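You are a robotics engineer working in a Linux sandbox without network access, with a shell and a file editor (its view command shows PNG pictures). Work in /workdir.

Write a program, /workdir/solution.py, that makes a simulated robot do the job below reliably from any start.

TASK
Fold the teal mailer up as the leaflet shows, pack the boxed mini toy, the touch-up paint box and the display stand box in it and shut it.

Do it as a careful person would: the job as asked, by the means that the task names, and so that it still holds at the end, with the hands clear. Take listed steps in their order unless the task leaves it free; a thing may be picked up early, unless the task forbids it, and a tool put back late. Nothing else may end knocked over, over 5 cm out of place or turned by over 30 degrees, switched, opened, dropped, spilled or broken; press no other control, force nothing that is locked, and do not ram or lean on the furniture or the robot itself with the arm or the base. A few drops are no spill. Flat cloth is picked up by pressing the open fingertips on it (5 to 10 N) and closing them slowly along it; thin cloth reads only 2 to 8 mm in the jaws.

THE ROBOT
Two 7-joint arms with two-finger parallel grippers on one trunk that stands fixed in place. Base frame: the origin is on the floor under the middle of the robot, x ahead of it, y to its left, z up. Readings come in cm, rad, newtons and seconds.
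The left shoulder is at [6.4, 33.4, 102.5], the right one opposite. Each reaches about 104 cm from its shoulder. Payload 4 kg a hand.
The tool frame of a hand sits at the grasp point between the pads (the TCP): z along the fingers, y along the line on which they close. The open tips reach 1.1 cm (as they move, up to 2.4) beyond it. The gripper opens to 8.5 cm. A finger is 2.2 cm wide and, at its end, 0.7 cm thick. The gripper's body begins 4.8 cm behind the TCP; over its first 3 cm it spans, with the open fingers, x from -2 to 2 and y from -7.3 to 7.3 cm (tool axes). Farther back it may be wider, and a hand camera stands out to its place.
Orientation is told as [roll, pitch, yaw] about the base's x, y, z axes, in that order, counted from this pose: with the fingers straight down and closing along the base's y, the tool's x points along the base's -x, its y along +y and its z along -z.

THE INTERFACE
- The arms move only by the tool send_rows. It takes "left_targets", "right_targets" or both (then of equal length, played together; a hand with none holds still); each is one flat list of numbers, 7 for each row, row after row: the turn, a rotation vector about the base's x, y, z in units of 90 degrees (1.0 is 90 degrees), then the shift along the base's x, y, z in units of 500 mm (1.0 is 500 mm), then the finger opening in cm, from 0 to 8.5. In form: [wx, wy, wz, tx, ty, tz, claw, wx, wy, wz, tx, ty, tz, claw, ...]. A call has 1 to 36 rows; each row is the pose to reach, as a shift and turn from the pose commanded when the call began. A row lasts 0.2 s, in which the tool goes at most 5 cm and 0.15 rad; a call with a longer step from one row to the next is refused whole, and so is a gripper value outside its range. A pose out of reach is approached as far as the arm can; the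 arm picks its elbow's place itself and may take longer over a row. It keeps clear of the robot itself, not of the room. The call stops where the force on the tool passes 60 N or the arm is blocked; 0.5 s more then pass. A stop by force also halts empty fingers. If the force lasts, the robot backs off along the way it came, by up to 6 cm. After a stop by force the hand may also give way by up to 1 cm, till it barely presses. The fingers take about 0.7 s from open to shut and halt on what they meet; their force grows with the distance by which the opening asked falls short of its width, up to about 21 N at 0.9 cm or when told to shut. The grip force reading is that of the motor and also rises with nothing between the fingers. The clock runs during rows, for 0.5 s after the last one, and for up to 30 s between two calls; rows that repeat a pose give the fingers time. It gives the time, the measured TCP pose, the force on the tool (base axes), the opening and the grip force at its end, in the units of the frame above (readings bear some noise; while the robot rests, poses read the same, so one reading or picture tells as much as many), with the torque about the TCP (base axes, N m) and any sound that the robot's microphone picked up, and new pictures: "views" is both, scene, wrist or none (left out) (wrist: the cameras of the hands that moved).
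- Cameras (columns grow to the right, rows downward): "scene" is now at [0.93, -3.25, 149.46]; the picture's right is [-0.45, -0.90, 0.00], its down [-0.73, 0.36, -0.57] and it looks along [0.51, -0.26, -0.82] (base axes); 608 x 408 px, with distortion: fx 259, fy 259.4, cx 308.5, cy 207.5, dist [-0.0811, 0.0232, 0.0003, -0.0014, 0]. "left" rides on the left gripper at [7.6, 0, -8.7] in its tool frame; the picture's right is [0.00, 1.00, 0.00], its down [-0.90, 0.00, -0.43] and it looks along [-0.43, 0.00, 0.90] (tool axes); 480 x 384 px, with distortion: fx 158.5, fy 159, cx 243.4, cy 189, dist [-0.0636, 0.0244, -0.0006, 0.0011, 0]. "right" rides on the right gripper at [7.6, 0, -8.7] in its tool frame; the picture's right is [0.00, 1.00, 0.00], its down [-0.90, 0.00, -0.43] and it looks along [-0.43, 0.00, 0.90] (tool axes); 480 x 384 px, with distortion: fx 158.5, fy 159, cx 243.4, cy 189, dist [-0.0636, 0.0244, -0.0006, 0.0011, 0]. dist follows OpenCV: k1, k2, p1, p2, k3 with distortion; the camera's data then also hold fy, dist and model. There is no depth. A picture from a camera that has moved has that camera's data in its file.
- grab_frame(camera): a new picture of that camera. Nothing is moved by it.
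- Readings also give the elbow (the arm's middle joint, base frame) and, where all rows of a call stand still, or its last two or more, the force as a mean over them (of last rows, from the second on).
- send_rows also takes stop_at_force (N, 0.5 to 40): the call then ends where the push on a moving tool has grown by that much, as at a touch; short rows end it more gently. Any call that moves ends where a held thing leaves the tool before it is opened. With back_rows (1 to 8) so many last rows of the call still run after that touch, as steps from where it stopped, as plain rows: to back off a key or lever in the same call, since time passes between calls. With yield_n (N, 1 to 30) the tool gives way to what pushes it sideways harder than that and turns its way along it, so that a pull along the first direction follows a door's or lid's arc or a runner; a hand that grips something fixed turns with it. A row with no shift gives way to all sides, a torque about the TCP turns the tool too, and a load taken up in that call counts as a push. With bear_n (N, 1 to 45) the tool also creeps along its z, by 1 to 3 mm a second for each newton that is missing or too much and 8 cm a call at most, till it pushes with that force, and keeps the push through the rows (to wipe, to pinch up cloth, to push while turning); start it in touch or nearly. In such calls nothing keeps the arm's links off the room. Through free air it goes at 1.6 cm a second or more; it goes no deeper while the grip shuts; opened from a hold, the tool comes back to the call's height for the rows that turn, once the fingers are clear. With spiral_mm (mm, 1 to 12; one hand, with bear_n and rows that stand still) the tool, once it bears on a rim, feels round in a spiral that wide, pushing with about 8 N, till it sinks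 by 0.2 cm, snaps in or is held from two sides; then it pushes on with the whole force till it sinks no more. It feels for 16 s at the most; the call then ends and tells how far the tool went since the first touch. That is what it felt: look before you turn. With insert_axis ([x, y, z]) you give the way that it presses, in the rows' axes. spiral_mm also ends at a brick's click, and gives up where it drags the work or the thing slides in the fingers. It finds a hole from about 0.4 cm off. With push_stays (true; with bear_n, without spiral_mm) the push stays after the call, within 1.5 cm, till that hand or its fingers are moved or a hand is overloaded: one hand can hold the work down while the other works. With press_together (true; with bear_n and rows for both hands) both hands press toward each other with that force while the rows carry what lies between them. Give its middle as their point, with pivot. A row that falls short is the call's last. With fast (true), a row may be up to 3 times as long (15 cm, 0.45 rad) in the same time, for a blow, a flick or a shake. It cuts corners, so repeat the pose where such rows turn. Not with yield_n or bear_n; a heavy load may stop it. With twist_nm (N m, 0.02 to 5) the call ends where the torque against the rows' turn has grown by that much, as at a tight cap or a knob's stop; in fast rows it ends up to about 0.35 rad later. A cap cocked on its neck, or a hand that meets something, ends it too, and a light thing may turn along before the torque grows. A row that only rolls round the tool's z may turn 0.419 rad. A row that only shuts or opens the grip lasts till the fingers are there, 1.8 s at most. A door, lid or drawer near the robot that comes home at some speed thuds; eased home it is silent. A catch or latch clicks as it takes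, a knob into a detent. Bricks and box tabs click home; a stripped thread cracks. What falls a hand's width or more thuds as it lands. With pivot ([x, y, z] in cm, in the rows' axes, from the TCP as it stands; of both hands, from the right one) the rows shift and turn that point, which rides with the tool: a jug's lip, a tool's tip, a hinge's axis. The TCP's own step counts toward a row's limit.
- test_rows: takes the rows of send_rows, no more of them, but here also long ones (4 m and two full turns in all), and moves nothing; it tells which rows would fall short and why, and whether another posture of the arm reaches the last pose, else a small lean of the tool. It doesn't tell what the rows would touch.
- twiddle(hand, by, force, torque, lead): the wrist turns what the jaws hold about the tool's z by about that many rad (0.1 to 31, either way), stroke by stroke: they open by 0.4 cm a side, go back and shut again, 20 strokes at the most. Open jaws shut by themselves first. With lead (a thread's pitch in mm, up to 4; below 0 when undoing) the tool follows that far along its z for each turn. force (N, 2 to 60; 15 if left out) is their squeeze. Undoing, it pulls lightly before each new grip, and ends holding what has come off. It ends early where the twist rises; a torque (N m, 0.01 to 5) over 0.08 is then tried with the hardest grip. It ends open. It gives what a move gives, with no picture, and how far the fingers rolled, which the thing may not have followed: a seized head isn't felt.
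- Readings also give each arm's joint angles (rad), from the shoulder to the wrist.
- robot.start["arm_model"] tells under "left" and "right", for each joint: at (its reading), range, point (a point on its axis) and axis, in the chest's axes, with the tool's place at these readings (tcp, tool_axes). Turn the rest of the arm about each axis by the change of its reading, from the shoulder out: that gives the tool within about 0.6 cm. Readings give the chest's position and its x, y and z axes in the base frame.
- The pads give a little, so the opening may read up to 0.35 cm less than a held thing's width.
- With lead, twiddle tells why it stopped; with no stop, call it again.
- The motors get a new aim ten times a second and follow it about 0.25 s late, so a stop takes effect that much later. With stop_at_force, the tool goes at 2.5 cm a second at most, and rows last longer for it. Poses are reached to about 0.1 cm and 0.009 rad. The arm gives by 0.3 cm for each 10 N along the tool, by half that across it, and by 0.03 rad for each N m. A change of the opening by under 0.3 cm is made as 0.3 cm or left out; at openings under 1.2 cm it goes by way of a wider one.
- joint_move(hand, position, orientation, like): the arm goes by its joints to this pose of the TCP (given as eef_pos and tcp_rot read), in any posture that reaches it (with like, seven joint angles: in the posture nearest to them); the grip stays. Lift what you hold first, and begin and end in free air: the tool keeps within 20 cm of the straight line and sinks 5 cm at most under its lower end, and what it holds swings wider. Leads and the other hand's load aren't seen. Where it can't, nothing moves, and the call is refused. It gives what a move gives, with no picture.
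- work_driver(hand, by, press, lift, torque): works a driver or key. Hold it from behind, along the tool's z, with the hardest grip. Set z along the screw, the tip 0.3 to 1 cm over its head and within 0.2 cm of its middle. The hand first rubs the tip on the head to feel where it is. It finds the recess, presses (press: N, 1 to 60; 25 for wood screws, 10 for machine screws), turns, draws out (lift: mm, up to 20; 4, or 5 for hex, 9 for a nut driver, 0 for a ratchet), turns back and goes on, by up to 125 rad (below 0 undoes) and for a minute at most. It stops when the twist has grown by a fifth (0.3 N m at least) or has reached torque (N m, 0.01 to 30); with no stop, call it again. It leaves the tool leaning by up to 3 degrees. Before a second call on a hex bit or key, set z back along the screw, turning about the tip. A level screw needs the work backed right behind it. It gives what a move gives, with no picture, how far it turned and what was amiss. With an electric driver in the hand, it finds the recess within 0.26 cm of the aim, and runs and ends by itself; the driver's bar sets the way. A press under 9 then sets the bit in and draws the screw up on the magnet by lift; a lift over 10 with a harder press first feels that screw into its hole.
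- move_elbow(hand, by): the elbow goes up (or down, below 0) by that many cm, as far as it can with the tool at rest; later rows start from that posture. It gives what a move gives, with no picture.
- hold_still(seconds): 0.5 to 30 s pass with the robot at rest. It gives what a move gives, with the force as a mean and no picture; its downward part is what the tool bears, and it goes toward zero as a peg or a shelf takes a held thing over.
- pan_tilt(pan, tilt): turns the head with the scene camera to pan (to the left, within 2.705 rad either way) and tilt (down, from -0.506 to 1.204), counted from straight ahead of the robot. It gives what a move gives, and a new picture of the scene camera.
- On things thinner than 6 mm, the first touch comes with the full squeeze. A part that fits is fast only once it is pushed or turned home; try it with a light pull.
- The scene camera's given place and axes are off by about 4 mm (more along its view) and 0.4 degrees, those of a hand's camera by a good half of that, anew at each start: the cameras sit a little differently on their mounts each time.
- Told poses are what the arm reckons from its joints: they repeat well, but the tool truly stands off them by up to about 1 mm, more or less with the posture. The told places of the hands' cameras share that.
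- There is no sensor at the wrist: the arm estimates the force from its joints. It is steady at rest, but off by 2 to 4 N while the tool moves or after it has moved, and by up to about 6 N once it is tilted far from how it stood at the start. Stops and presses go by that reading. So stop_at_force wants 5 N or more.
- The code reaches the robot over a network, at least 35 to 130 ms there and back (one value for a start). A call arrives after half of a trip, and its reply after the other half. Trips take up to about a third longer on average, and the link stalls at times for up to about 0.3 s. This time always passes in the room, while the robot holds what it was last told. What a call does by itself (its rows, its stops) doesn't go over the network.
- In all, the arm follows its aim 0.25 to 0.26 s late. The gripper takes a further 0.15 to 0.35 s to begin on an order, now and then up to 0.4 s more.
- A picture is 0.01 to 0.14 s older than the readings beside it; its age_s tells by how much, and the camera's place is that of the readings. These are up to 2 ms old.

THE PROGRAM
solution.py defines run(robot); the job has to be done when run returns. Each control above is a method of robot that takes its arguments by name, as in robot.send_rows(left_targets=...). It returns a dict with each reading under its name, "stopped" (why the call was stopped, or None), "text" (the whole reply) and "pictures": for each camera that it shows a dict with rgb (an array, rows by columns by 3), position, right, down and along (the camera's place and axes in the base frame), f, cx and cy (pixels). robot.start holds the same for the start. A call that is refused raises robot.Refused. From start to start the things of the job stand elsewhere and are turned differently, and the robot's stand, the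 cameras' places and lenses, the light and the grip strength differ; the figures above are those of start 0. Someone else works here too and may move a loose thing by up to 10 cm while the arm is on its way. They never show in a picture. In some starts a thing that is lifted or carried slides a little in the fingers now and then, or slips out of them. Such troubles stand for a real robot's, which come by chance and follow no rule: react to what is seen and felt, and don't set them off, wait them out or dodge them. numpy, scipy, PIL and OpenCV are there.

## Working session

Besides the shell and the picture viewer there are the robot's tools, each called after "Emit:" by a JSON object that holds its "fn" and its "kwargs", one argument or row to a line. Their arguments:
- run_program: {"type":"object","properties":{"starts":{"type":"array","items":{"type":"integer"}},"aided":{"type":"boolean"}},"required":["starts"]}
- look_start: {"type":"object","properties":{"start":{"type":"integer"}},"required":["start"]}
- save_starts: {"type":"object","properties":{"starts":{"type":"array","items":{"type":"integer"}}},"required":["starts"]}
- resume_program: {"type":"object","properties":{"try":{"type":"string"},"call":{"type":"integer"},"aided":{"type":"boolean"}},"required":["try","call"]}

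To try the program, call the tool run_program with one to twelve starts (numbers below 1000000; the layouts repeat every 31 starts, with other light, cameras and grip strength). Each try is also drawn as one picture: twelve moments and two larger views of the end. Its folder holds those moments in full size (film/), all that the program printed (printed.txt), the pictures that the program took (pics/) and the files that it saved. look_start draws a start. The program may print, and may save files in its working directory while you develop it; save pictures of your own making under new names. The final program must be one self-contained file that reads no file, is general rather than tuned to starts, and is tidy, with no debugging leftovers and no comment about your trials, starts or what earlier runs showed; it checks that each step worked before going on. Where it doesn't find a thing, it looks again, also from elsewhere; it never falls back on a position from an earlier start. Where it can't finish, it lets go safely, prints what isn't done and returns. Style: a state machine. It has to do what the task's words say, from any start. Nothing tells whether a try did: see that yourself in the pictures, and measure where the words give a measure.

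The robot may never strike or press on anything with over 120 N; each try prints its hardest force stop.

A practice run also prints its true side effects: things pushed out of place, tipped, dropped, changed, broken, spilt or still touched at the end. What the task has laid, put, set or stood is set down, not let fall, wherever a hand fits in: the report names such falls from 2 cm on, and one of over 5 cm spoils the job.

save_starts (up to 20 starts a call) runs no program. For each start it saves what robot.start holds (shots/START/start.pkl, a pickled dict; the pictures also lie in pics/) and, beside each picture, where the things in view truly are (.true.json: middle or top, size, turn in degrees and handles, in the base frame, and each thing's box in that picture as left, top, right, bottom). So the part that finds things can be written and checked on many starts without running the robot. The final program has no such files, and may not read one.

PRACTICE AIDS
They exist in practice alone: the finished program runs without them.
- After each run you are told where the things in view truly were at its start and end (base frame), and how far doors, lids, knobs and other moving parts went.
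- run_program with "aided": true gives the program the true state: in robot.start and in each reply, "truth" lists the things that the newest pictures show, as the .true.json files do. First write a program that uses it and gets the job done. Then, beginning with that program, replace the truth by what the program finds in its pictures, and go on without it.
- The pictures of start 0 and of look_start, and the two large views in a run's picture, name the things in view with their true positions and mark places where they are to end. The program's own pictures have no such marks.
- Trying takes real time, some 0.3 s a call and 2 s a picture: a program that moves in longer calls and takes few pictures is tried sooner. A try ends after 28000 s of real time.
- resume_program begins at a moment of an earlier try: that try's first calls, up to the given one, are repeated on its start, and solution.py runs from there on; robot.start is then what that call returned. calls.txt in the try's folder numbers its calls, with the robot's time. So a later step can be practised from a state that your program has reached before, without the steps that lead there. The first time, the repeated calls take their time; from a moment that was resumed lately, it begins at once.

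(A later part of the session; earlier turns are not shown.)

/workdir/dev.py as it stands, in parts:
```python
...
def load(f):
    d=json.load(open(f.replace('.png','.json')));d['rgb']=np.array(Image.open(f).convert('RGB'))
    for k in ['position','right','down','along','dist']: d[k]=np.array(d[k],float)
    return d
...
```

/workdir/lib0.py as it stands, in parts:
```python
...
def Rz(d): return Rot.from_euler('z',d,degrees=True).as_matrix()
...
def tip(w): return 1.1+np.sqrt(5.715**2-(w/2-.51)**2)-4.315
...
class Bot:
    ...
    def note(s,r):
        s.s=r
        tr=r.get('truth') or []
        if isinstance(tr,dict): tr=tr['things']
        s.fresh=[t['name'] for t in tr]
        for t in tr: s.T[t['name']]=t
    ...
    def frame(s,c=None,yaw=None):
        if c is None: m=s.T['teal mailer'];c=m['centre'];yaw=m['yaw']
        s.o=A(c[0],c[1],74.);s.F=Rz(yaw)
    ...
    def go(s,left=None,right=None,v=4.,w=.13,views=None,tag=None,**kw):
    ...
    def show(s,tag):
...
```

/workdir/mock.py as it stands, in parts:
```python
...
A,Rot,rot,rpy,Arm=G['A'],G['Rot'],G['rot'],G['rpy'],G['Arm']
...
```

View /workdir/tmp/a.png

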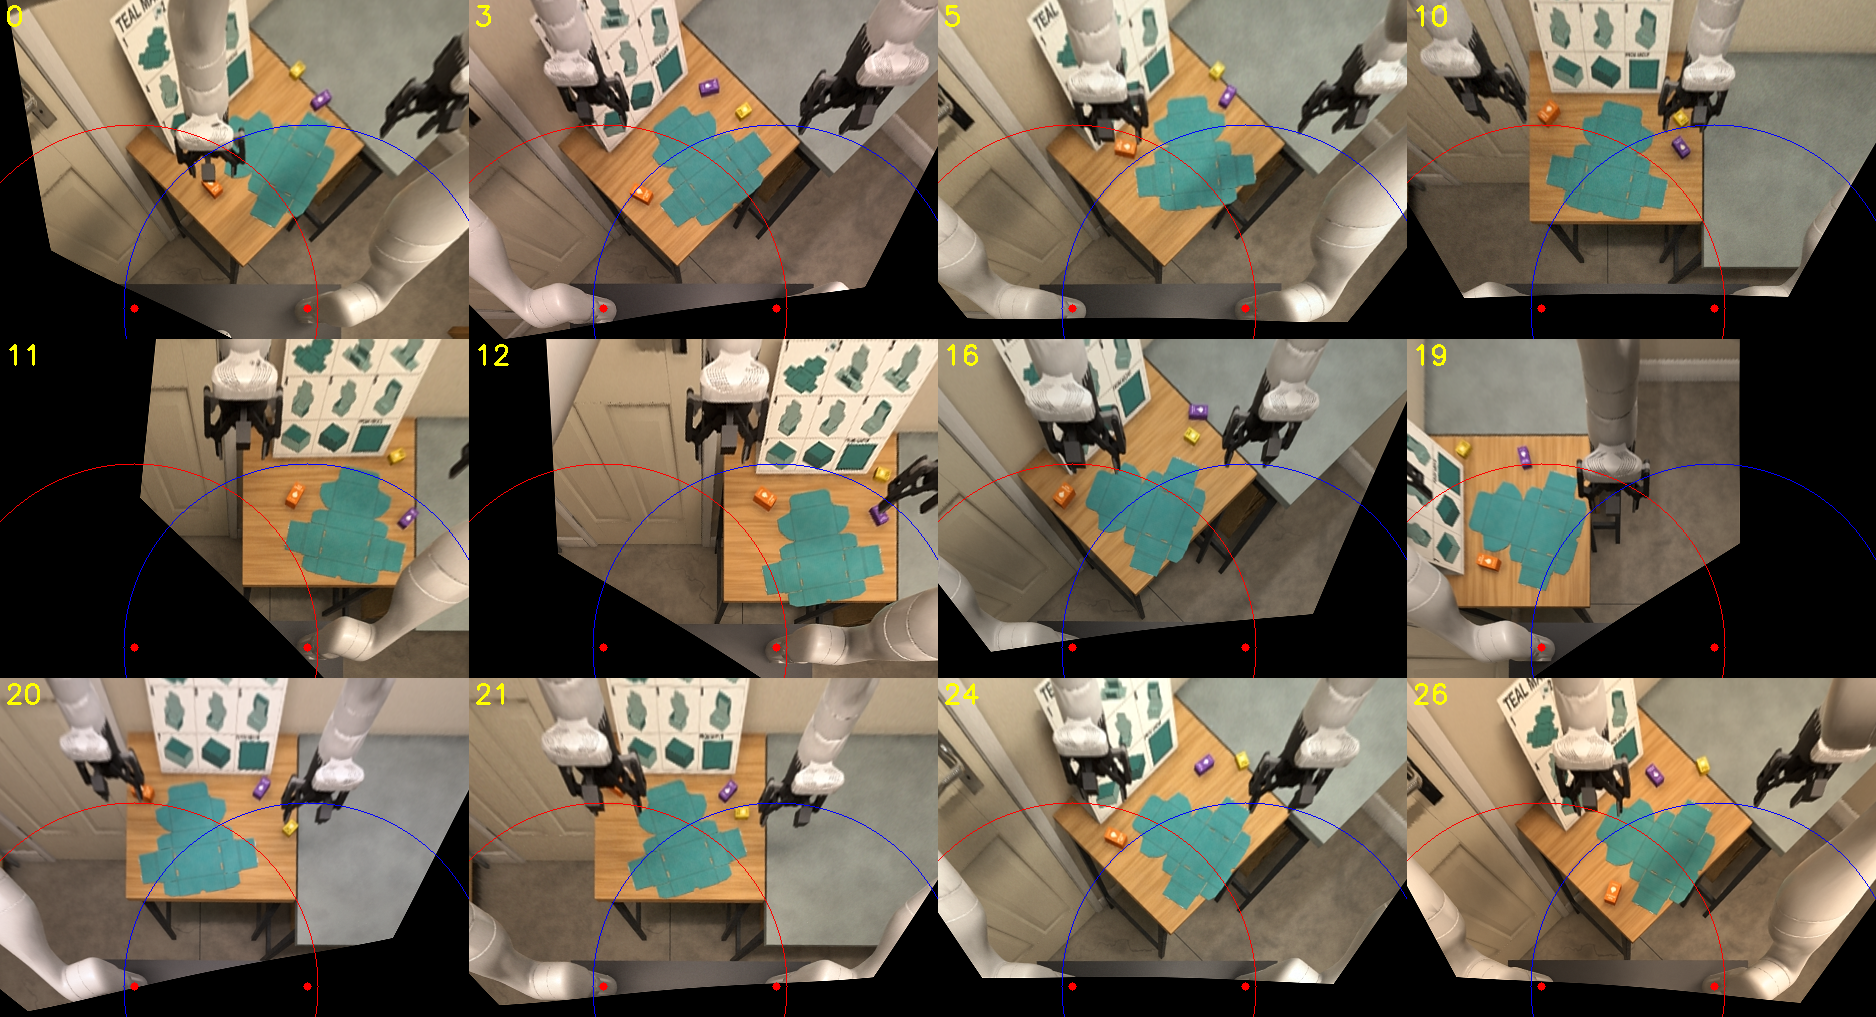

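```bash
cd /workdir && ls && cat lib0.py && cat exp.py && cat mock.py && cat dev.py
```

```text
dev.py
exp.py
lib0.py
mock.py
pics
runs
shots
solution.py
start0
t.py
tmp
import numpy as np
np.set_printoptions(suppress=True,linewidth=200)
import numpy as np, cv2, pickle
from scipy.spatial.transform import Rotation as Rot
R0=np.diag([-1.,1,-1])
A=lambda *a: np.array(a if len(a)>1 else a[0],float)
def rot(rpy): return Rot.from_euler('xyz',rpy).as_matrix()@R0
def rpy(R): return Rot.from_matrix(R@R0).as_euler('xyz')
def unit(v): v=A(v);return v/np.linalg.norm(v)
def Rz(d): return Rot.from_euler('z',d,degrees=True).as_matrix()
def Rx(d): return Rot.from_euler('x',d,degrees=True).as_matrix()
def Ry(d): return Rot.from_euler('y',d,degrees=True).as_matrix()
def tool(z,x):
    z=unit(z);x=A(x);x=unit(x-z*(x@z));return np.array([x,np.cross(z,x),z]).T
def tip(w): return 1.1+np.sqrt(5.715**2-(w/2-.51)**2)-4.315
H=('left','right')
def expm(a,t):
    K=np.array([[0,-a[2],a[1]],[a[2],0,-a[0]],[-a[1],a[0],0]]);return np.eye(3)+np.sin(t)*K+(1-np.cos(t))*K@K
class Arm:
    def __init__(s,st,h):
        m=st['arm_model'][h];s.q0=A(m['at']);s.lim=A(m['range'])[:,1];s.lo=A(m['range'])[:,0]
        c=A(st['chest position']);s.pt=A(m['point'])+c;s.ax=A(m['axis']);s.ax/=np.linalg.norm(s.ax,axis=1)[:,None]
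        s.tcp=A(m['tcp'])+c;s.R=rot(st[h+'_tcp_rot'])
    def fk(s,q):
        R=np.eye(3);t=np.zeros(3);P=[];Z=[]
        for i in range(7):
            P.append(R@s.pt[i]+t);Z.append(R@s.ax[i])
            E=expm(s.ax[i],q[i]-s.q0[i]);t=t+R@(s.pt[i]-E@s.pt[i]);R=R@E
        return R@s.tcp+t,R@s.R,A(P),A(Z)
    def ik(s,p,R,q,n=60):
        q=A(q)
        for _ in range(n):
            x,Q,P,Z=s.fk(q);e=np.r_[(p-x)/30,Rot.from_matrix(R@Q.T).as_rotvec()]
            if np.abs(e).max()<3e-4:break
            J=np.vstack([np.cross(Z,x-P).T/30,Z.T])
            d=J.T@np.linalg.solve(J@J.T+2e-3*np.eye(6),e);q=q+d/max(1,np.abs(d).max()/.4)
            q[[0,2,4,6]]=(q[[0,2,4,6]]+np.pi)%(2*np.pi)-np.pi
            q[[1,3,5]]=np.clip(q[[1,3,5]],s.lo[[1,3,5]],s.lim[[1,3,5]])
        return q,np.abs(e).max()

class Bot:
    def __init__(s,robot):
        s.r=robot;s.s=robot.start;s.cmd={};s.T={}
        for h in H: s.sync(h)
        s.claw={h:min(8.5,s.s[h+'_gripper_width']) for h in H}
        s.note(s.s)
        s.arm={h:Arm(s.s,h) for h in H} if 'arm_model' in s.s else None
    def note(s,r):
        s.s=r
        tr=r.get('truth') or []
        if isinstance(tr,dict): tr=tr['things']
        s.fresh=[t['name'] for t in tr]
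        for t in tr: s.T[t['name']]=t
    def sync(s,h): s.cmd[h]=(A(s.s[h+'_eef_pos']),rot(s.s[h+'_tcp_rot']))
    def frame(s,c=None,yaw=None):
        if c is None: m=s.T['teal mailer'];c=m['centre'];yaw=m['yaw']
        s.o=A(c[0],c[1],74.);s.F=Rz(yaw)
    def at(s,h): return s.F.T@(A(s.s[h+'_eef_pos'])-s.o)
    def path(s,h,wps,v,w):
        p,R=s.cmd[h];c=s.claw[h];out=[]
        for q,Q,cl in wps:
            Q=s.F@Q; cl=c if cl is None else cl
            q=s.o+s.F@A(q)-Q[:,2]*tip(cl)
            rv=Rot.from_matrix(Q@R.T).as_rotvec()
            out.append((p,R,c,q,rv,cl,int(max(np.linalg.norm(q-p)/v,np.linalg.norm(rv)/w,abs(cl-c)/2))+1))
            p,R,c=q,Q,cl
        return out
    def go(s,left=None,right=None,v=4.,w=.13,views=None,tag=None,**kw):
        P={h:s.path(h,x,v,w) for h,x in zip(H,(left,right)) if x}
        rows={h:[] for h in P}
        for k in range(max(len(x) for x in P.values())):
            n=max(x[k][6] for x in P.values() if k<len(x))
            for h,x in P.items():
                if k>=len(x): rows[h]+=[rows[h][-1]]*n;continue
                p,R,c,q,rv,cl,_=x[k]
                for i in range(1,n+1): rows[h].append((p+(q-p)*i/n,Rot.from_rotvec(rv*i/n).as_matrix()@R,c+(cl-c)*i/n))
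        N=len(next(iter(rows.values())))
        for i in range(0,N,36):
            a=dict(kw)
            for h in rows:
                p,R=s.cmd[h];f=[]
                for q,Q,c in rows[h][i:i+36]: f+=list(Rot.from_matrix(Q@R.T).as_rotvec()/(np.pi/2))+list((q-p)/50)+[c]
                a[h+'_targets']=[float(x) for x in f]
            if views and i+36>=N: a['views']=views
            r=s.r.send_rows(**a);s.note(r)
            bad=[l for l in r['text'].split('\n') if 'short' in l or 'reach' in l or 'sound' in l or 'click' in l]
            for h in rows:
                q,Q,c=rows[h][min(i+36,N)-1];s.cmd[h]=(q,Q);s.claw[h]=c
                if r['stopped'] or any(h in l and 'reach' in l for l in bad): s.sync(h)
            if bad: print('   !!',bad)
            if any('reach' in l for l in bad): break
            if r['stopped']: print('   stopped',r['stopped']);break
        if tag: s.show(tag)
        return r
    def show(s,tag):
        r=s.s;o=f"[{r['time_s']}] {tag}: "
        for h in H:
            R=s.F.T@rot(r[h+'_tcp_rot']);w=r[h+'_gripper_width']
            o+=f"{h[0]}(%.2f %.2f %.2f)F(%.0f %.0f %.0f)w{w:.1f} "%(*(s.at(h)+R[:,2]*tip(w)),*(s.F.T@A(r[h+'_contact_force'])))
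        o0=o
        ab=lambda n:''.join(x[0] for x in n.split()[2:]).upper() if 'lid'!=n.split()[-1] else 'LID'
        o=' '.join(f"{ab(n)}={s.T[n]['now']:.0f}" for n in sorted(s.fresh) if 'now' in s.T[n] and abs(s.T[n]['now'])>.4)
        if 'teal mailer' in s.fresh:
            m=s.T['teal mailer'];o+=f" | M{(s.F.T@(A(m['centre'])-s.o)).round(1)} yaw{m['yaw']} t{m['tilt']}"
        print(o0,o)
    def jm(s,h,q,Q,like=None):
        Q=s.F@Q;p=s.o+s.F@A(q)-Q[:,2]*tip(s.claw[h])
        a=dict(hand=h,position=[float(x) for x in p],orientation=[float(x) for x in rpy(Q)])
        if like is not None or s.arm:
            j,e=s.arm[h].ik(p,Q,s.s[h+'_joint angles']) if like is None else (like,0)
            a['like']=[float(x) for x in np.clip(j,-3.05,3.05)]
        r=s.r.joint_move(**a);s.note(r);s.cmd[h]=(p,Q);print('   jm',h,r[h+'_joint angles'],r['stopped'])
        if np.linalg.norm(A(r[h+'_eef_pos'])-p)>.3: print('   jm off');s.sync(h)
CAMP=A(7.6,0,-8.7);CAMR=np.array([[0,1,0],[-0.9025,0,-0.4306],[-0.4306,0,0.9025]]).T
def campose(c,look,down,claw=8.5):
    a=unit(A(look)-c);r=unit(np.cross(down,a));d=np.cross(a,r)
    R=np.array([r,d,a]).T@CAMR.T
    return A(c)-R@CAMP+R[:,2]*tip(claw),R
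def run(robot):
    b=Bot(robot);b.frame((53.65,-11.1),-52.3)
    L=tool((.55,0,-1),(-1,0,0))
    b.go(left=[((0,1.1,2),L,0),((-7,4,2),L,0),((-7,4,0),L,0)],v=2)
    Q=tool((-.3,0,-1),(0,-1,0))
    def P(r,a):
        a=np.radians(a);return (A(7,-6.15-r*np.cos(a),r*np.sin(a)+.5)+Q[:,0]*1.1,Q,0)
    b.go(right=[P(8,20),P(4.8,45)])
    def rel(t): b.go(right=[P(4.8,120),P(4.8,90),P(4.8,60),P(6,45)],v=2,tag=t,views='wrist')
    fold=[P(4.8,x) for x in (60,90,115,135)]
    b.go(right=fold,v=2);rel('once')
    b.go(right=fold,v=2);b.note(robot.hold_still(seconds=5));rel('held 5')
    b.go(right=fold,v=2);b.note(robot.hold_still(seconds=30));rel('held 30')
    b.go(right=fold,v=2);b.note(robot.hold_still(seconds=30));b.note(robot.hold_still(seconds=30));rel('held 60')
    b.go(right=(fold+fold[::-1])*5+fold,v=4);rel('6 cycles')
    b.go(right=(fold+fold[::-1])*5+fold,v=4);rel('6 cycles')
    b.note(robot.hold_still(seconds=30));b.show('later')
import sys,pickle,json,numpy as np
src=open('solution.py').read();G={};exec(src,G)
A,Rot,rot,rpy,Arm=G['A'],G['Rot'],G['rot'],G['rpy'],G['Arm']
class Mock:
    class Refused(Exception): pass
    def __init__(s,n):
        st=pickle.load(open(f'shots/{n}/start.pkl','rb'));T={}
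        for c in ['scene','left','right']:
            for t in json.load(open(f'shots/{n}/pics/000_{c}.true.json'))['things']: T[t['name']]=t
        st['truth']=list(T.values());s.start=st;s.s=dict(st);s.arm={h:Arm(st,h) for h in('left','right')};s.n=0
        s.cmd={h:(A(st[h+'_eef_pos']),rot(st[h+'_tcp_rot'])) for h in s.arm}
    def set(s,h,p,R,q0):
        q,e=s.arm[h].ik(p,R,q0);s.cmd[h]=(p,R)
        w=[]
        if e>5e-3: w.append(f'err {e:.3f}')
        if np.abs(q-q0).max()>3: w.append('wrap')
        if np.abs(q[[0,2,4,6]]).max()>3.0: w.append('lim')
        s.s[h+'_joint angles']=list(q.round(3));s.s[h+'_eef_pos']=list(p);s.s[h+'_tcp_rot']=list(rpy(R));return w,q
    def send_rows(s,**k):
        s.n+=1
        for h in s.arm:
            r=k.get(h+'_targets')
            if r is None: continue
            p,R=s.cmd[h];told=False
            for i,x in enumerate(A(r).reshape(-1,7)):
                w,q=s.set(h,p+x[3:6]*50,Rot.from_rotvec(x[:3]*np.pi/2).as_matrix()@R,A(s.s[h+'_joint angles']));s.s[h+'_gripper_width']=x[6]
                if w and not told: print('MOCK call',s.n,h,'row',i,w,q.round(2));told=True
        return dict(s.s)
    def joint_move(s,hand,position,orientation,like=None):
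        s.n+=1;w,q=s.set(hand,A(position),rot(orientation),A(like if like else s.s[hand+'_joint angles']))
        if w: print('MOCK jm',hand,w,q.round(2))
        return dict(s.s)
    def __getattr__(s,n): return lambda **k: dict(s.s)
G['Bot'].show=lambda s,t:None
G['run'](Mock(int(sys.argv[1])))
import numpy as np, cv2, json, glob, pickle
from PIL import Image
def load(f):
    d=json.load(open(f.replace('.png','.json')));d['rgb']=np.array(Image.open(f).convert('RGB'))
    for k in ['position','right','down','along','dist']: d[k]=np.array(d[k],float)
    return d
def project(p,P):
    P=np.asarray(P,float)-p['position'];z=P@p['along'];z=np.where(z<1e-3,1e-3,z)
    x=P@p['right']/z;y=P@p['down']/z;k1,k2,p1,p2,k3=p['dist'];r=x*x+y*y
    g=1+k1*r+k2*r*r+k3*r**3
    return np.stack([p['f']*(x*g+2*p1*x*y+p2*(r+2*x*x))+p['cx'],p['fy']*(y*g+p1*(r+2*y*y)+2*p2*x*y)+p['cy']],-1)
def ortho(p,c,yaw,xr,yr,z,s):
    a=np.radians(yaw);X=np.array([np.cos(a),np.sin(a),0]);Y=np.array([-np.sin(a),np.cos(a),0])
    xs=np.arange(xr[0],xr[1],1/s);ys=np.arange(yr[1],yr[0],-1/s)
    P=np.array([c[0],c[1],z])+xs[None,:,None]*X+ys[:,None,None]*Y
    uv=project(p,P).astype(np.float32)
    return cv2.remap(p['rgb'],uv[...,0],uv[...,1],cv2.INTER_CUBIC)
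def grid(im,xr,yr,s,step=2):
    im=im.copy()
    for x in range(int(xr[0]),int(xr[1])):
        if x%step==0:
            u=int(round((x-xr[0])*s));im[::4,u]=(255,0,0);cv2.putText(im,str(x),(u+2,12),0,.4,(255,255,0))
    for y in range(int(yr[0])+1,int(yr[1])):
        if y%step==0:
            v=int(round((yr[1]-y)*s));im[v,::4]=(255,0,0);cv2.putText(im,str(y),(2,v-2),0,.4,(255,255,0))
    return im
def sheet(fs,out,cols=3,scale=1):
    ims=[Image.open(f).convert('RGB') if isinstance(f,str) else Image.fromarray(f) for f in fs]
    ims=[i.resize((int(i.width*scale),int(i.height*scale)),Image.LANCZOS) for i in ims]
    w=max(i.width for i in ims);h=max(i.height for i in ims)
    W=Image.new('RGB',(w*cols,h*((len(ims)+cols-1)//cols)))
    from PIL import ImageDraw
    for k,i in enumerate(ims):
        if isinstance(fs[k],str): ImageDraw.Draw(i).text((3,3),fs[k].split('/')[-1],fill=(255,255,0))
        W.paste(i,(w*(k%cols),h*(k//cols)))
    W.save(out)
```

View /workdir/start0/pics/000_scene.png

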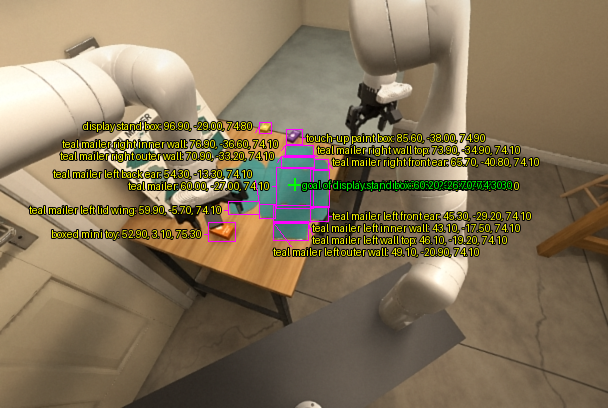

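```bash
cd /workdir
python3 - <<'E'
import pickle,json,numpy as np
np.set_printoptions(suppress=True,linewidth=200,precision=2)
for n in range(31):
    st=pickle.load(open(f'shots/{n}/start.pkl','rb'));T={}
    for c in ['scene','left','right']:
        for t in json.load(open(f'shots/{n}/pics/000_{c}.true.json'))['things']: T[t['name']]=t
    if n==0: print(st['arm_model']['left']['range']);print(list(T)); print(T['boxed mini toy']);print(T['teal mailer']);print(T['teal mailer front wall'])
    m=T['teal mailer'];a=np.radians(m['yaw']);R=np.array([[np.cos(a),np.sin(a)],[-np.sin(a),np.cos(a)]])
    s=f"{n:2d} M({m['centre'][0]:.0f},{m['centre'][1]:.0f},{m['centre'][2]:.1f}) {m['yaw']:.0f} ch{st['chest position'][2]:.1f}"
    for k in T:
        if 'teal' in k: continue
        t=T[k]
        if 'centre' in t: p=R@(np.array(t['centre'][:2])-m['centre'][:2]);s+=f" {k.split()[-2][:5] if ' ' in k else k}({p[0]:.0f},{p[1]:.0f},{t['yaw']-m['yaw']:.0f})"
    print(s)
E
```

```text
[[-3.05433, 3.05433], [-2.19911, 2.19911], [-3.05433, 3.05433], [0.03491, 2.53073], [-3.05433, 3.05433], [-2.04204, 2.04204], [-3.05433, 3.05433]]
['teal mailer', 'boxed mini toy', 'teal mailer inside', 'touch-up paint box', 'display stand box', 'teal mailer front wall', 'teal mailer left front ear', 'teal mailer right front ear', 'teal mailer left inner wall', 'teal mailer left wall top', 'teal mailer left back ear', 'teal mailer left lid wing', 'teal mailer left outer wall', 'teal mailer right outer wall', 'teal mailer right wall top', 'teal mailer right inner wall']
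{'name': 'boxed mini toy', 'centre': [52.9, 3.1, 75.3], 'size': [4.2, 7.5, 2.6], 'yaw': 132.0, 'tilt': 0, 'foot_top_z': [74.0, 76.6], 'box': [419, 155, 460, 190]}
{'name': 'teal mailer', 'centre': [60.0, -27.0, 74.1], 'size': [18.6, 12.3, 0.3], 'yaw': -29.0, 'tilt': 0, 'foot_top_z': [74.0, 74.3], 'box': [272, 154, 353, 225]}
{'name': 'teal mailer front wall', 'centre': [55.4, -35.1, 74.1], 'moves': 'turns', 'axis': [-0.87, 0.49, 0.0], 'pivot': [57.0, -32.4, 74.1], 'now': 0.0, 'shut_open': [90.0, 0.0], 'box': [253, 141, 316, 211]}
 0 M(60,-27,74.1) -29 ch102.5 mini(-21,23,161) paint(28,3,-118) stand(33,16,-106)
 1 M(54,1,74.1) -31 ch102.5 mini(-15,30,82) paint(22,16,177) stand(31,12,39)
 2 M(58,-7,74.1) -53 ch102.5 mini(-26,16,-86) paint(28,9,140) stand(24,24,-53)
 3 M(56,-9,74.1) -52 ch102.5 mini(-26,12,204) paint(19,28,-113) stand(23,13,88) maile(-6,43,7)
 4 M(53,-8,74.1) -42 ch102.5 mini(-20,25,188) paint(32,17,-69) stand(29,-2,132)
 5 M(58,-14,74.1) -84 ch102.5 mini(-25,12,70) paint(15,28,-38) stand(12,38,133)
 6 M(61,-17,74.1) -38 ch102.5 mini(-24,19,-43) paint(30,19,-18) stand(23,23,133)
 7 M(59,-10,74.1) -62 ch102.5 mini(-21,13,221) paint(28,9,40) stand(19,33,155)
 8 M(55,-9,74.1) -75 ch102.5 mini(-31,11,157) paint(12,33,-56) stand(2,40,-83)
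 9 M(52,-1,74.1) -40 ch102.5 mini(-20,17,177) paint(21,11,-116) stand(30,5,39) maile(7,39,-5)
10 M(55,8,74.1) -102 ch102.5 mini(-26,19,152) paint(25,18,48) stand(22,28,233)
11 M(45,-47,74.1) -102 ch102.5 mini(-23,14,-17) paint(21,15,-30) stand(12,37,-53)
12 M(37,-50,74.1) -80 ch102.5 mini(-18,30,225) paint(24,16,197) stand(28,31,242)
13 M(57,-8,74.1) -44 ch102.5 mini(-29,25,-126) paint(17,16,-69) stand(29,21,105) maile(-7,42,-2)
14 M(55,-14,74.1) -49 ch102.5 mini(-24,27,182) paint(22,27,-28) stand(26,14,-92)
15 M(53,3,74.1) -53 ch102.5 mini(-21,22,2) paint(35,24,-10) stand(30,14,81)
16 M(56,-2,74.1) -21 ch102.5 mini(-7,38,-106) paint(41,2,20) stand(31,1,-13)
17 M(53,-3,74.1) -40 ch102.5 mini(-24,26,156) paint(21,26,-42) stand(28,22,191)
18 M(59,-0,74.1) -26 ch102.5 mini(-21,19,49) paint(21,18,-96) stand(20,11,-95)Traceback (most recent call last):
  File "<stdin>", line 13, in <module>
KeyError: 'yaw'
```

```bash
cd /workdir && python3 - <<'E'
import pickle,numpy as np
st=pickle.load(open('shots/0/start.pkl','rb'))
keep={k:st[k] for k in ['arm_model','chest position','left_tcp_rot','right_tcp_rot']}
def cl(x):
    if isinstance(x,dict): return {k:cl(v) for k,v in x.items()}
    return np.asarray(x).tolist() if not isinstance(x,str) else x
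open('armdata.py','w').write('ARMDATA='+repr(cl(keep))+'\n')
E
cat > lib1.py <<'E'
# additions on top of lib0
from scipy.spatial.transform import Rotation as Rot
DOWN=np.diag([1.,-1,-1])
def ori(cam,az=0,lean=0):
    a=np.radians(az);return Rot.from_rotvec(np.radians(lean)*A(-np.sin(a),np.cos(a),0)).as_matrix()@Rz(cam)@DOWN
def split(R):
    u=-R[:,2];lean=np.degrees(np.arccos(np.clip(u[2],-1,1)));az=np.degrees(np.arctan2(u[1],u[0]))
    x=(ori(0,az,lean)@DOWN).T@R[:,0];return np.degrees(np.arctan2(x[1],x[0])),az,lean
def wrap(a): return (a+180)%360-180
SH={'left':A(6.4,33.4,102.5),'right':A(6.4,-33.4,102.5)}
def cs(d): return np.cos(np.radians(d))
def sn(d): return np.sin(np.radians(d))
class Bot2(Bot):
    def __init__(s,robot):
        Bot.__init__(s,robot)
        if s.arm is None: s.arm={h:Arm(ARMDATA,h) for h in H}
    def cur(s,h):
        p,R=s.cmd[h];return s.F.T@(p+R[:,2]*tip(s.claw[h])-s.o),s.F.T@R
    def route(s,h,q,Q,cl=None,z=None):
        p,R=s.cur(h);q=A(q);z=max(p[2],q[2]) if z is None else z
        def out(x,R):
            d=s.F@(x-R[:,2]*30)+s.o-SH[h];d=s.F.T@d;return np.degrees(np.arctan2(d[1],d[0]))
        c0,a0,l0=split(R);c1,a1,l1=split(Q)
        o0,o1=out(p,R),out(q,Q);o1=o0+wrap(o1-o0)
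        c0=o0+wrap(c0-o0);c1=o1+wrap(c1-o1)
        v0,v1=l0*A(cs(a0),sn(a0)),l1*A(cs(a1),sn(a1));w=[]
        if z>p[2]+.05: w.append((A(p[0],p[1],z),R,None))
        n=int(abs(c1-c0)/30)+2;z0=max(z,p[2]);z1=max(z,q[2])
        for t in np.arange(1,n+1)/n:
            v=v0+(v1-v0)*t;x=p+(q-p)*t
            w.append((A(x[0],x[1],z0+(z1-z0)*t),ori(c0+(c1-c0)*t,np.degrees(np.arctan2(v[1],v[0])),np.hypot(*v)),cl))
        if z>q[2]+.05: w.append((q,Q,cl))
        return w
    def wait(s,t): s.note(s.r.hold_still(seconds=t))
    def pic(s,cam,tag):
        s.note(s.r.grab_frame(camera=cam));s.show(tag)
def W(p,R,cl=0,dx=0,dy=0): return (A(p)-R[:,0]*dx-R[:,1]*dy,R,cl)
E
cat > exp.py <<'E'
def hold(b,h,x,y,R,depth=1.1):
    b.go(**{h:[W((x,y,.6),R,0,-1.1)]},v=3)
    u=-R[:,2]
    b.go(**{h:[W(A(x,y,.25-depth)-A(u[0],u[1],0)*depth*.25,R,0,-1.1)]},v=.5,tag='hold')
def run(robot):
    b=Bot2(robot);b.frame()
    L=ori(0,180,40)
    b.go(left=b.route('left',(-4,3.5,4),L,0,12),right=b.route('right',(2.5,-15,3),ori(90),0,12))
    hold(b,'left',-4,3.5,L)
    x=2.5
    b.go(right=[W((x,-13.2,.5),ori(90),0,1.1),W((x,-13.2,-.03),ori(90),0,1.1)],v=1,tag='down')
    b.go(right=[W((x,-12.05,-.03),ori(90),0,1.1)],v=.4,tag='push')
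    def S(l):
        h=2.2*sn(l);r=5.9-l/35*.3
        return W((x,-6.15-np.sqrt(r*r-h*h),h-.03),ori(90,-90,l),0,1.1)
    b.go(right=[S(l) for l in (5,10,15)],w=.04,tag='rock15',views='wrist')
    b.go(right=[S(l) for l in (25,35)],w=.06,tag='rock35',views='wrist')
    Q=ori(90,-90,35)
    def P(r,a,x=x): return W((x,-6.15-r*cs(a)-.13*sn(a),.13+r*sn(a)-.13*cs(a)),Q,0,1.1)
    b.go(right=[P(5.3,25),P(5,45),P(5,60)],v=1,tag='60',views='wrist')
    b.go(right=[P(5,75,3.5),P(5,90,5),P(5,115,6),P(5,130,6),P(5,143,6)],v=1.5,tag='143',views='both')
    b.wait(7)
    b.go(right=[P(5,a,6) for a in (125,105,85,65)],v=2,tag='rel',views='both')
E
cat > mk.sh <<'E'
cat lib0.py armdata.py lib1.py exp.py > solution.py
E
sed -i "s/^G\['Bot'\].show=.*/G['Bot'].show=lambda s,t:None/" mock.py; sh mk.sh && python3 mock.py 21
```

```text
(no output)
```

Emit:
{"fn": "run_program", "kwargs": {
  "starts": [21],
  "aided": true
}}

```text
start 21: the program ran to its end; ended at 29 s after 11 calls; force stops 0; side effects: mailer is still touched; picture: runs/018_start21/film.png
truly, at the start (base frame, cm): teal mailer middle [55.5, 1.6, 74.1], turned -72.0 degrees; boxed mini toy middle [82.6, 28.8, 75.3], turned -33.0 degrees; teal mailer inside top [55.9, 1.7, 74.3], turned -72.0 degrees; touch-up paint box middle [80.9, -13.9, 74.9], turned -131.0 degrees; display stand box middle [72.6, -19.1, 74.8], turned 2.0 degrees; teal mailer right front ear middle [50.4, -12.4, 74.1], turned to -0.0 degrees (shut 90.0, open 0.0); teal mailer right inner wall middle [61.4, -16.9, 74.1], turned to 0.0 degrees (shut 90.0, open 0.0); teal mailer right wall top middle [60.4, -13.6, 74.1], turned to 0.0 degrees (shut 90.0, open 0.0); teal mailer right outer wall middle [59.3, -10.3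, 74.1], turned to 0.0 degrees (shut 90.0, open 0.0); teal mailer front wall middle [46.7, -1.2, 74.1], turned to 0.0 degrees (shut 90.0, open 0.0); teal mailer left front ear middle [43.2, 10.0, 74.1], turned to -0.0 degrees (shut 90.0, open 0.0); teal mailer left inner wall middle [49.6, 20.1, 74.1], turned to 0.0 degrees (shut 90.0, open 0.0); teal mailer right back ear middle [67.8, -6.8, 74.1], turned to 0.0 degrees (shut 90.0, open 0.0); teal mailer left wall top middle [50.6, 16.8, 74.1], turned to 0.0 degrees (shut 90.0, open 0.0); teal mailer left outer wall middle [51.7, 13.5, 74.1], turned to 0.0 degrees (shut 90.0, open 0.0); teal mailer left back ear middle [60.7, 15.6, 74.1], turned to 0.0 degrees (shut 90.0, open 0.0)
truly, at the end (base frame, cm): teal mailer middle [55.9, 1.5, 74.1], turned -71.0 degrees; boxed mini toy middle [82.6, 28.8, 75.3], turned -33.0 degrees; teal mailer inside top [56.2, 1.6, 74.3], turned -71.0 degrees; touch-up paint box middle [80.9, -13.9, 74.9], turned -131.0 degrees; display stand box middle [72.6, -19.1, 74.8], turned 2.0 degrees; teal mailer back wall middle [64.7, 4.5, 74.1], turned to 0.0 degrees (shut 90.0, open 0.0); teal mailer front wall middle [47.1, -1.5, 74.2], turned to 0.4 degrees (shut 90.0, open 0.0); teal mailer right front ear middle [50.9, -12.6, 74.2], turned to 0.0 degrees (shut 90.0, open 0.0); teal mailer left outer wall middle [51.9, 13.3, 74.1], turned to 0.0 degrees (shut 90.0, open 0.0); teal mailer left back ear middle [60.8, 15.5, 74.2], turned to 0.0 degrees (shut 90.0, open 0.0); teal mailer left wall top middle [50.7, 16.6, 74.2], turned to -0.0 degrees (shut 90.0, open 0.0); teal mailer right outer wall middle [59.9, -10.4, 74.2], turned to 0.0 degrees (shut 90.0, open 0.0); teal mailer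 left front ear middle [43.4, 9.7, 74.2], turned to 0.0 degrees (shut 90.0, open 0.0); teal mailer left inner wall middle [49.6, 19.9, 74.2], turned to -0.0 degrees (shut 90.0, open 0.0); teal mailer lid middle [73.3, 7.4, 74.1], turned to -0.0 degrees (shut 90.0, open 0.0); teal mailer left lid wing middle [70.0, 17.4, 74.2], turned to 0.0 degrees (shut 90.0, open 0.0)
truly, parts that move: teal mailer right front ear turns from 90 (shut) to 0 (open) degrees: -0 at the start, -0 to -0 on the way, 0 at the end; teal mailer right inner wall turns from 90 (shut) to 0 (open) degrees: 0 at the start, 0 to 0 on the way, -0 at the end; teal mailer right wall top turns from 90 (shut) to 0 (open) degrees: 0 at the start, 0 to 0 on the way, -0 at the end; teal mailer right outer wall turns from 90 (shut) to 0 (open) degrees: 0 at the start, 0 to 0 on the way, 0 at the end; teal mailer front wall turns from 90 (shut) to 0 (open) degrees: 0 at the start, 0 to 3.9 on the way, 0.4 at the end; teal mailer left front ear turns from 90 (shut) to 0 (open) degrees: -0 at the start, -0 to -0 on the way, 0 at the end; teal mailer left inner wall turns from 90 (shut) to 0 (open) degrees: 0 at the start, 0 to 0 on the way, -0 at the end; teal mailer right back ear turns from 90 (shut) to 0 (open) degrees: 0 at the start, 0 to 0 on the way, 0 at the end
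[9.0] hold: l(-3.04 3.56 0.88)F(-6 -4 20)w0.0 r(2.49 -15.07 3.00)F(-0 0 -0)w0.0   | M[0.  0.  0.1] yaw-72.0 t0
[10.5] down: l(-3.04 3.56 0.88)F(-6 -4 20)w0.0 r(2.48 -14.35 -0.02)F(-0 -1 1)w0.0   | M[0.  0.1 0.1] yaw-72.0 t0
[11.7] push: l(-2.97 3.60 0.88)F(-6 -2 19)w0.0 r(2.49 -13.45 -0.06)F(1 -5 1)w0.0   | M[0.1 0.1 0.1] yaw-72.0 t0
[14.3] rock15: l(-2.97 3.69 0.88)F(-4 -2 19)w0.0 r(2.57 -13.24 0.21)F(1 -3 0)w0.0  FW=4 | M[0.2 0.3 0.1] yaw-72.0 t0
[16.1] rock35: l(-2.95 3.74 0.88)F(-4 -1 18)w0.0 r(2.43 -12.53 0.59)F(1 -0 -0)w0.0   | M[0.2 0.3 0.1] yaw-71.0 t0
[18.0] 60: l(-2.95 3.74 0.88)F(-4 -1 19)w0.0 r(2.48 -9.72 3.82)F(0 -1 -0)w0.0   | M[0.2 0.3 0.1] yaw-71.0 t0
[20.2] 143: l(-2.95 3.74 0.88)F(-4 -1 18)w0.0 r(5.96 -3.19 2.59)F(-0 -2 -0)w0.0   | M[0.2 0.3 0.1] yaw-71.0 t0
[29.2] rel: l(-2.93 3.75 0.87)F(-3 -1 18)w0.0 r(6.00 -9.32 3.98)F(0 -1 1)w0.0   | M[0.2 0.3 0.1] yaw-71.0 t0
```

```bash
cd /workdir && cat > exp.py <<'E'
def hold(b,h,x,y,R,depth=1.4):
    b.go(**{h:[W((x,y,.6),R,0,-1.1)]},v=3)
    b.go(**{h:[W(A(x,y,.25-depth),R,0,-1.1)]},v=.5,tag='hold')
def run(robot):
    b=Bot2(robot);b.frame()
    L=ori(0,180,40)
    b.go(left=b.route('left',(-2,3.5,4),L,0,12),right=b.route('right',(2.3,-15,3),ori(90),0,12))
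    hold(b,'left',-2,3.5,L)
    x=2.3
    b.go(right=[W((x,-13.2,.5),ori(90),0,1.1),W((x,-13.2,-.03),ori(90),0,1.1)],v=1,tag='down')
    def S(a,o=1.): return W((x,-6.15-6.25*cs(a)+o*cs(a),(6.25-o)*sn(a)-.03),ori(90),0,1.1)
    b.go(right=[S(0)],v=.6,tag='push')
    b.go(right=[S(a) for a in (5,10,20)],v=.8,tag='20',views='wrist')
    b.go(right=[S(a) for a in (30,45)],v=.8,tag='45',views='wrist')
    Q=ori(90,-90,25)
    b.go(right=[S(45,-1),W((x,-13.5,1.2),Q,0,1.1)],v=1.5,tag='rel',views='wrist')
    def P(r,a,x=x): return W((x,-6.15-r*cs(a)-.13*sn(a),.13+r*sn(a)-.13*cs(a)),Q,0,1.1)
    b.go(right=[P(5.3,13),P(5,45),P(5,60)],v=1,tag='60',views='wrist')
    b.go(right=[P(5,75,3.5),P(5,90,5),P(5,115,7),P(5,130,7),P(5,143,7)],v=1.5,tag='143',views='both')
    b.wait(7)
    b.go(right=[P(5,a,7) for a in (125,105,85,65)],v=2,tag='rel',views='both')
E
sh mk.sh && python3 mock.py 21
```

```text
(no output)
```

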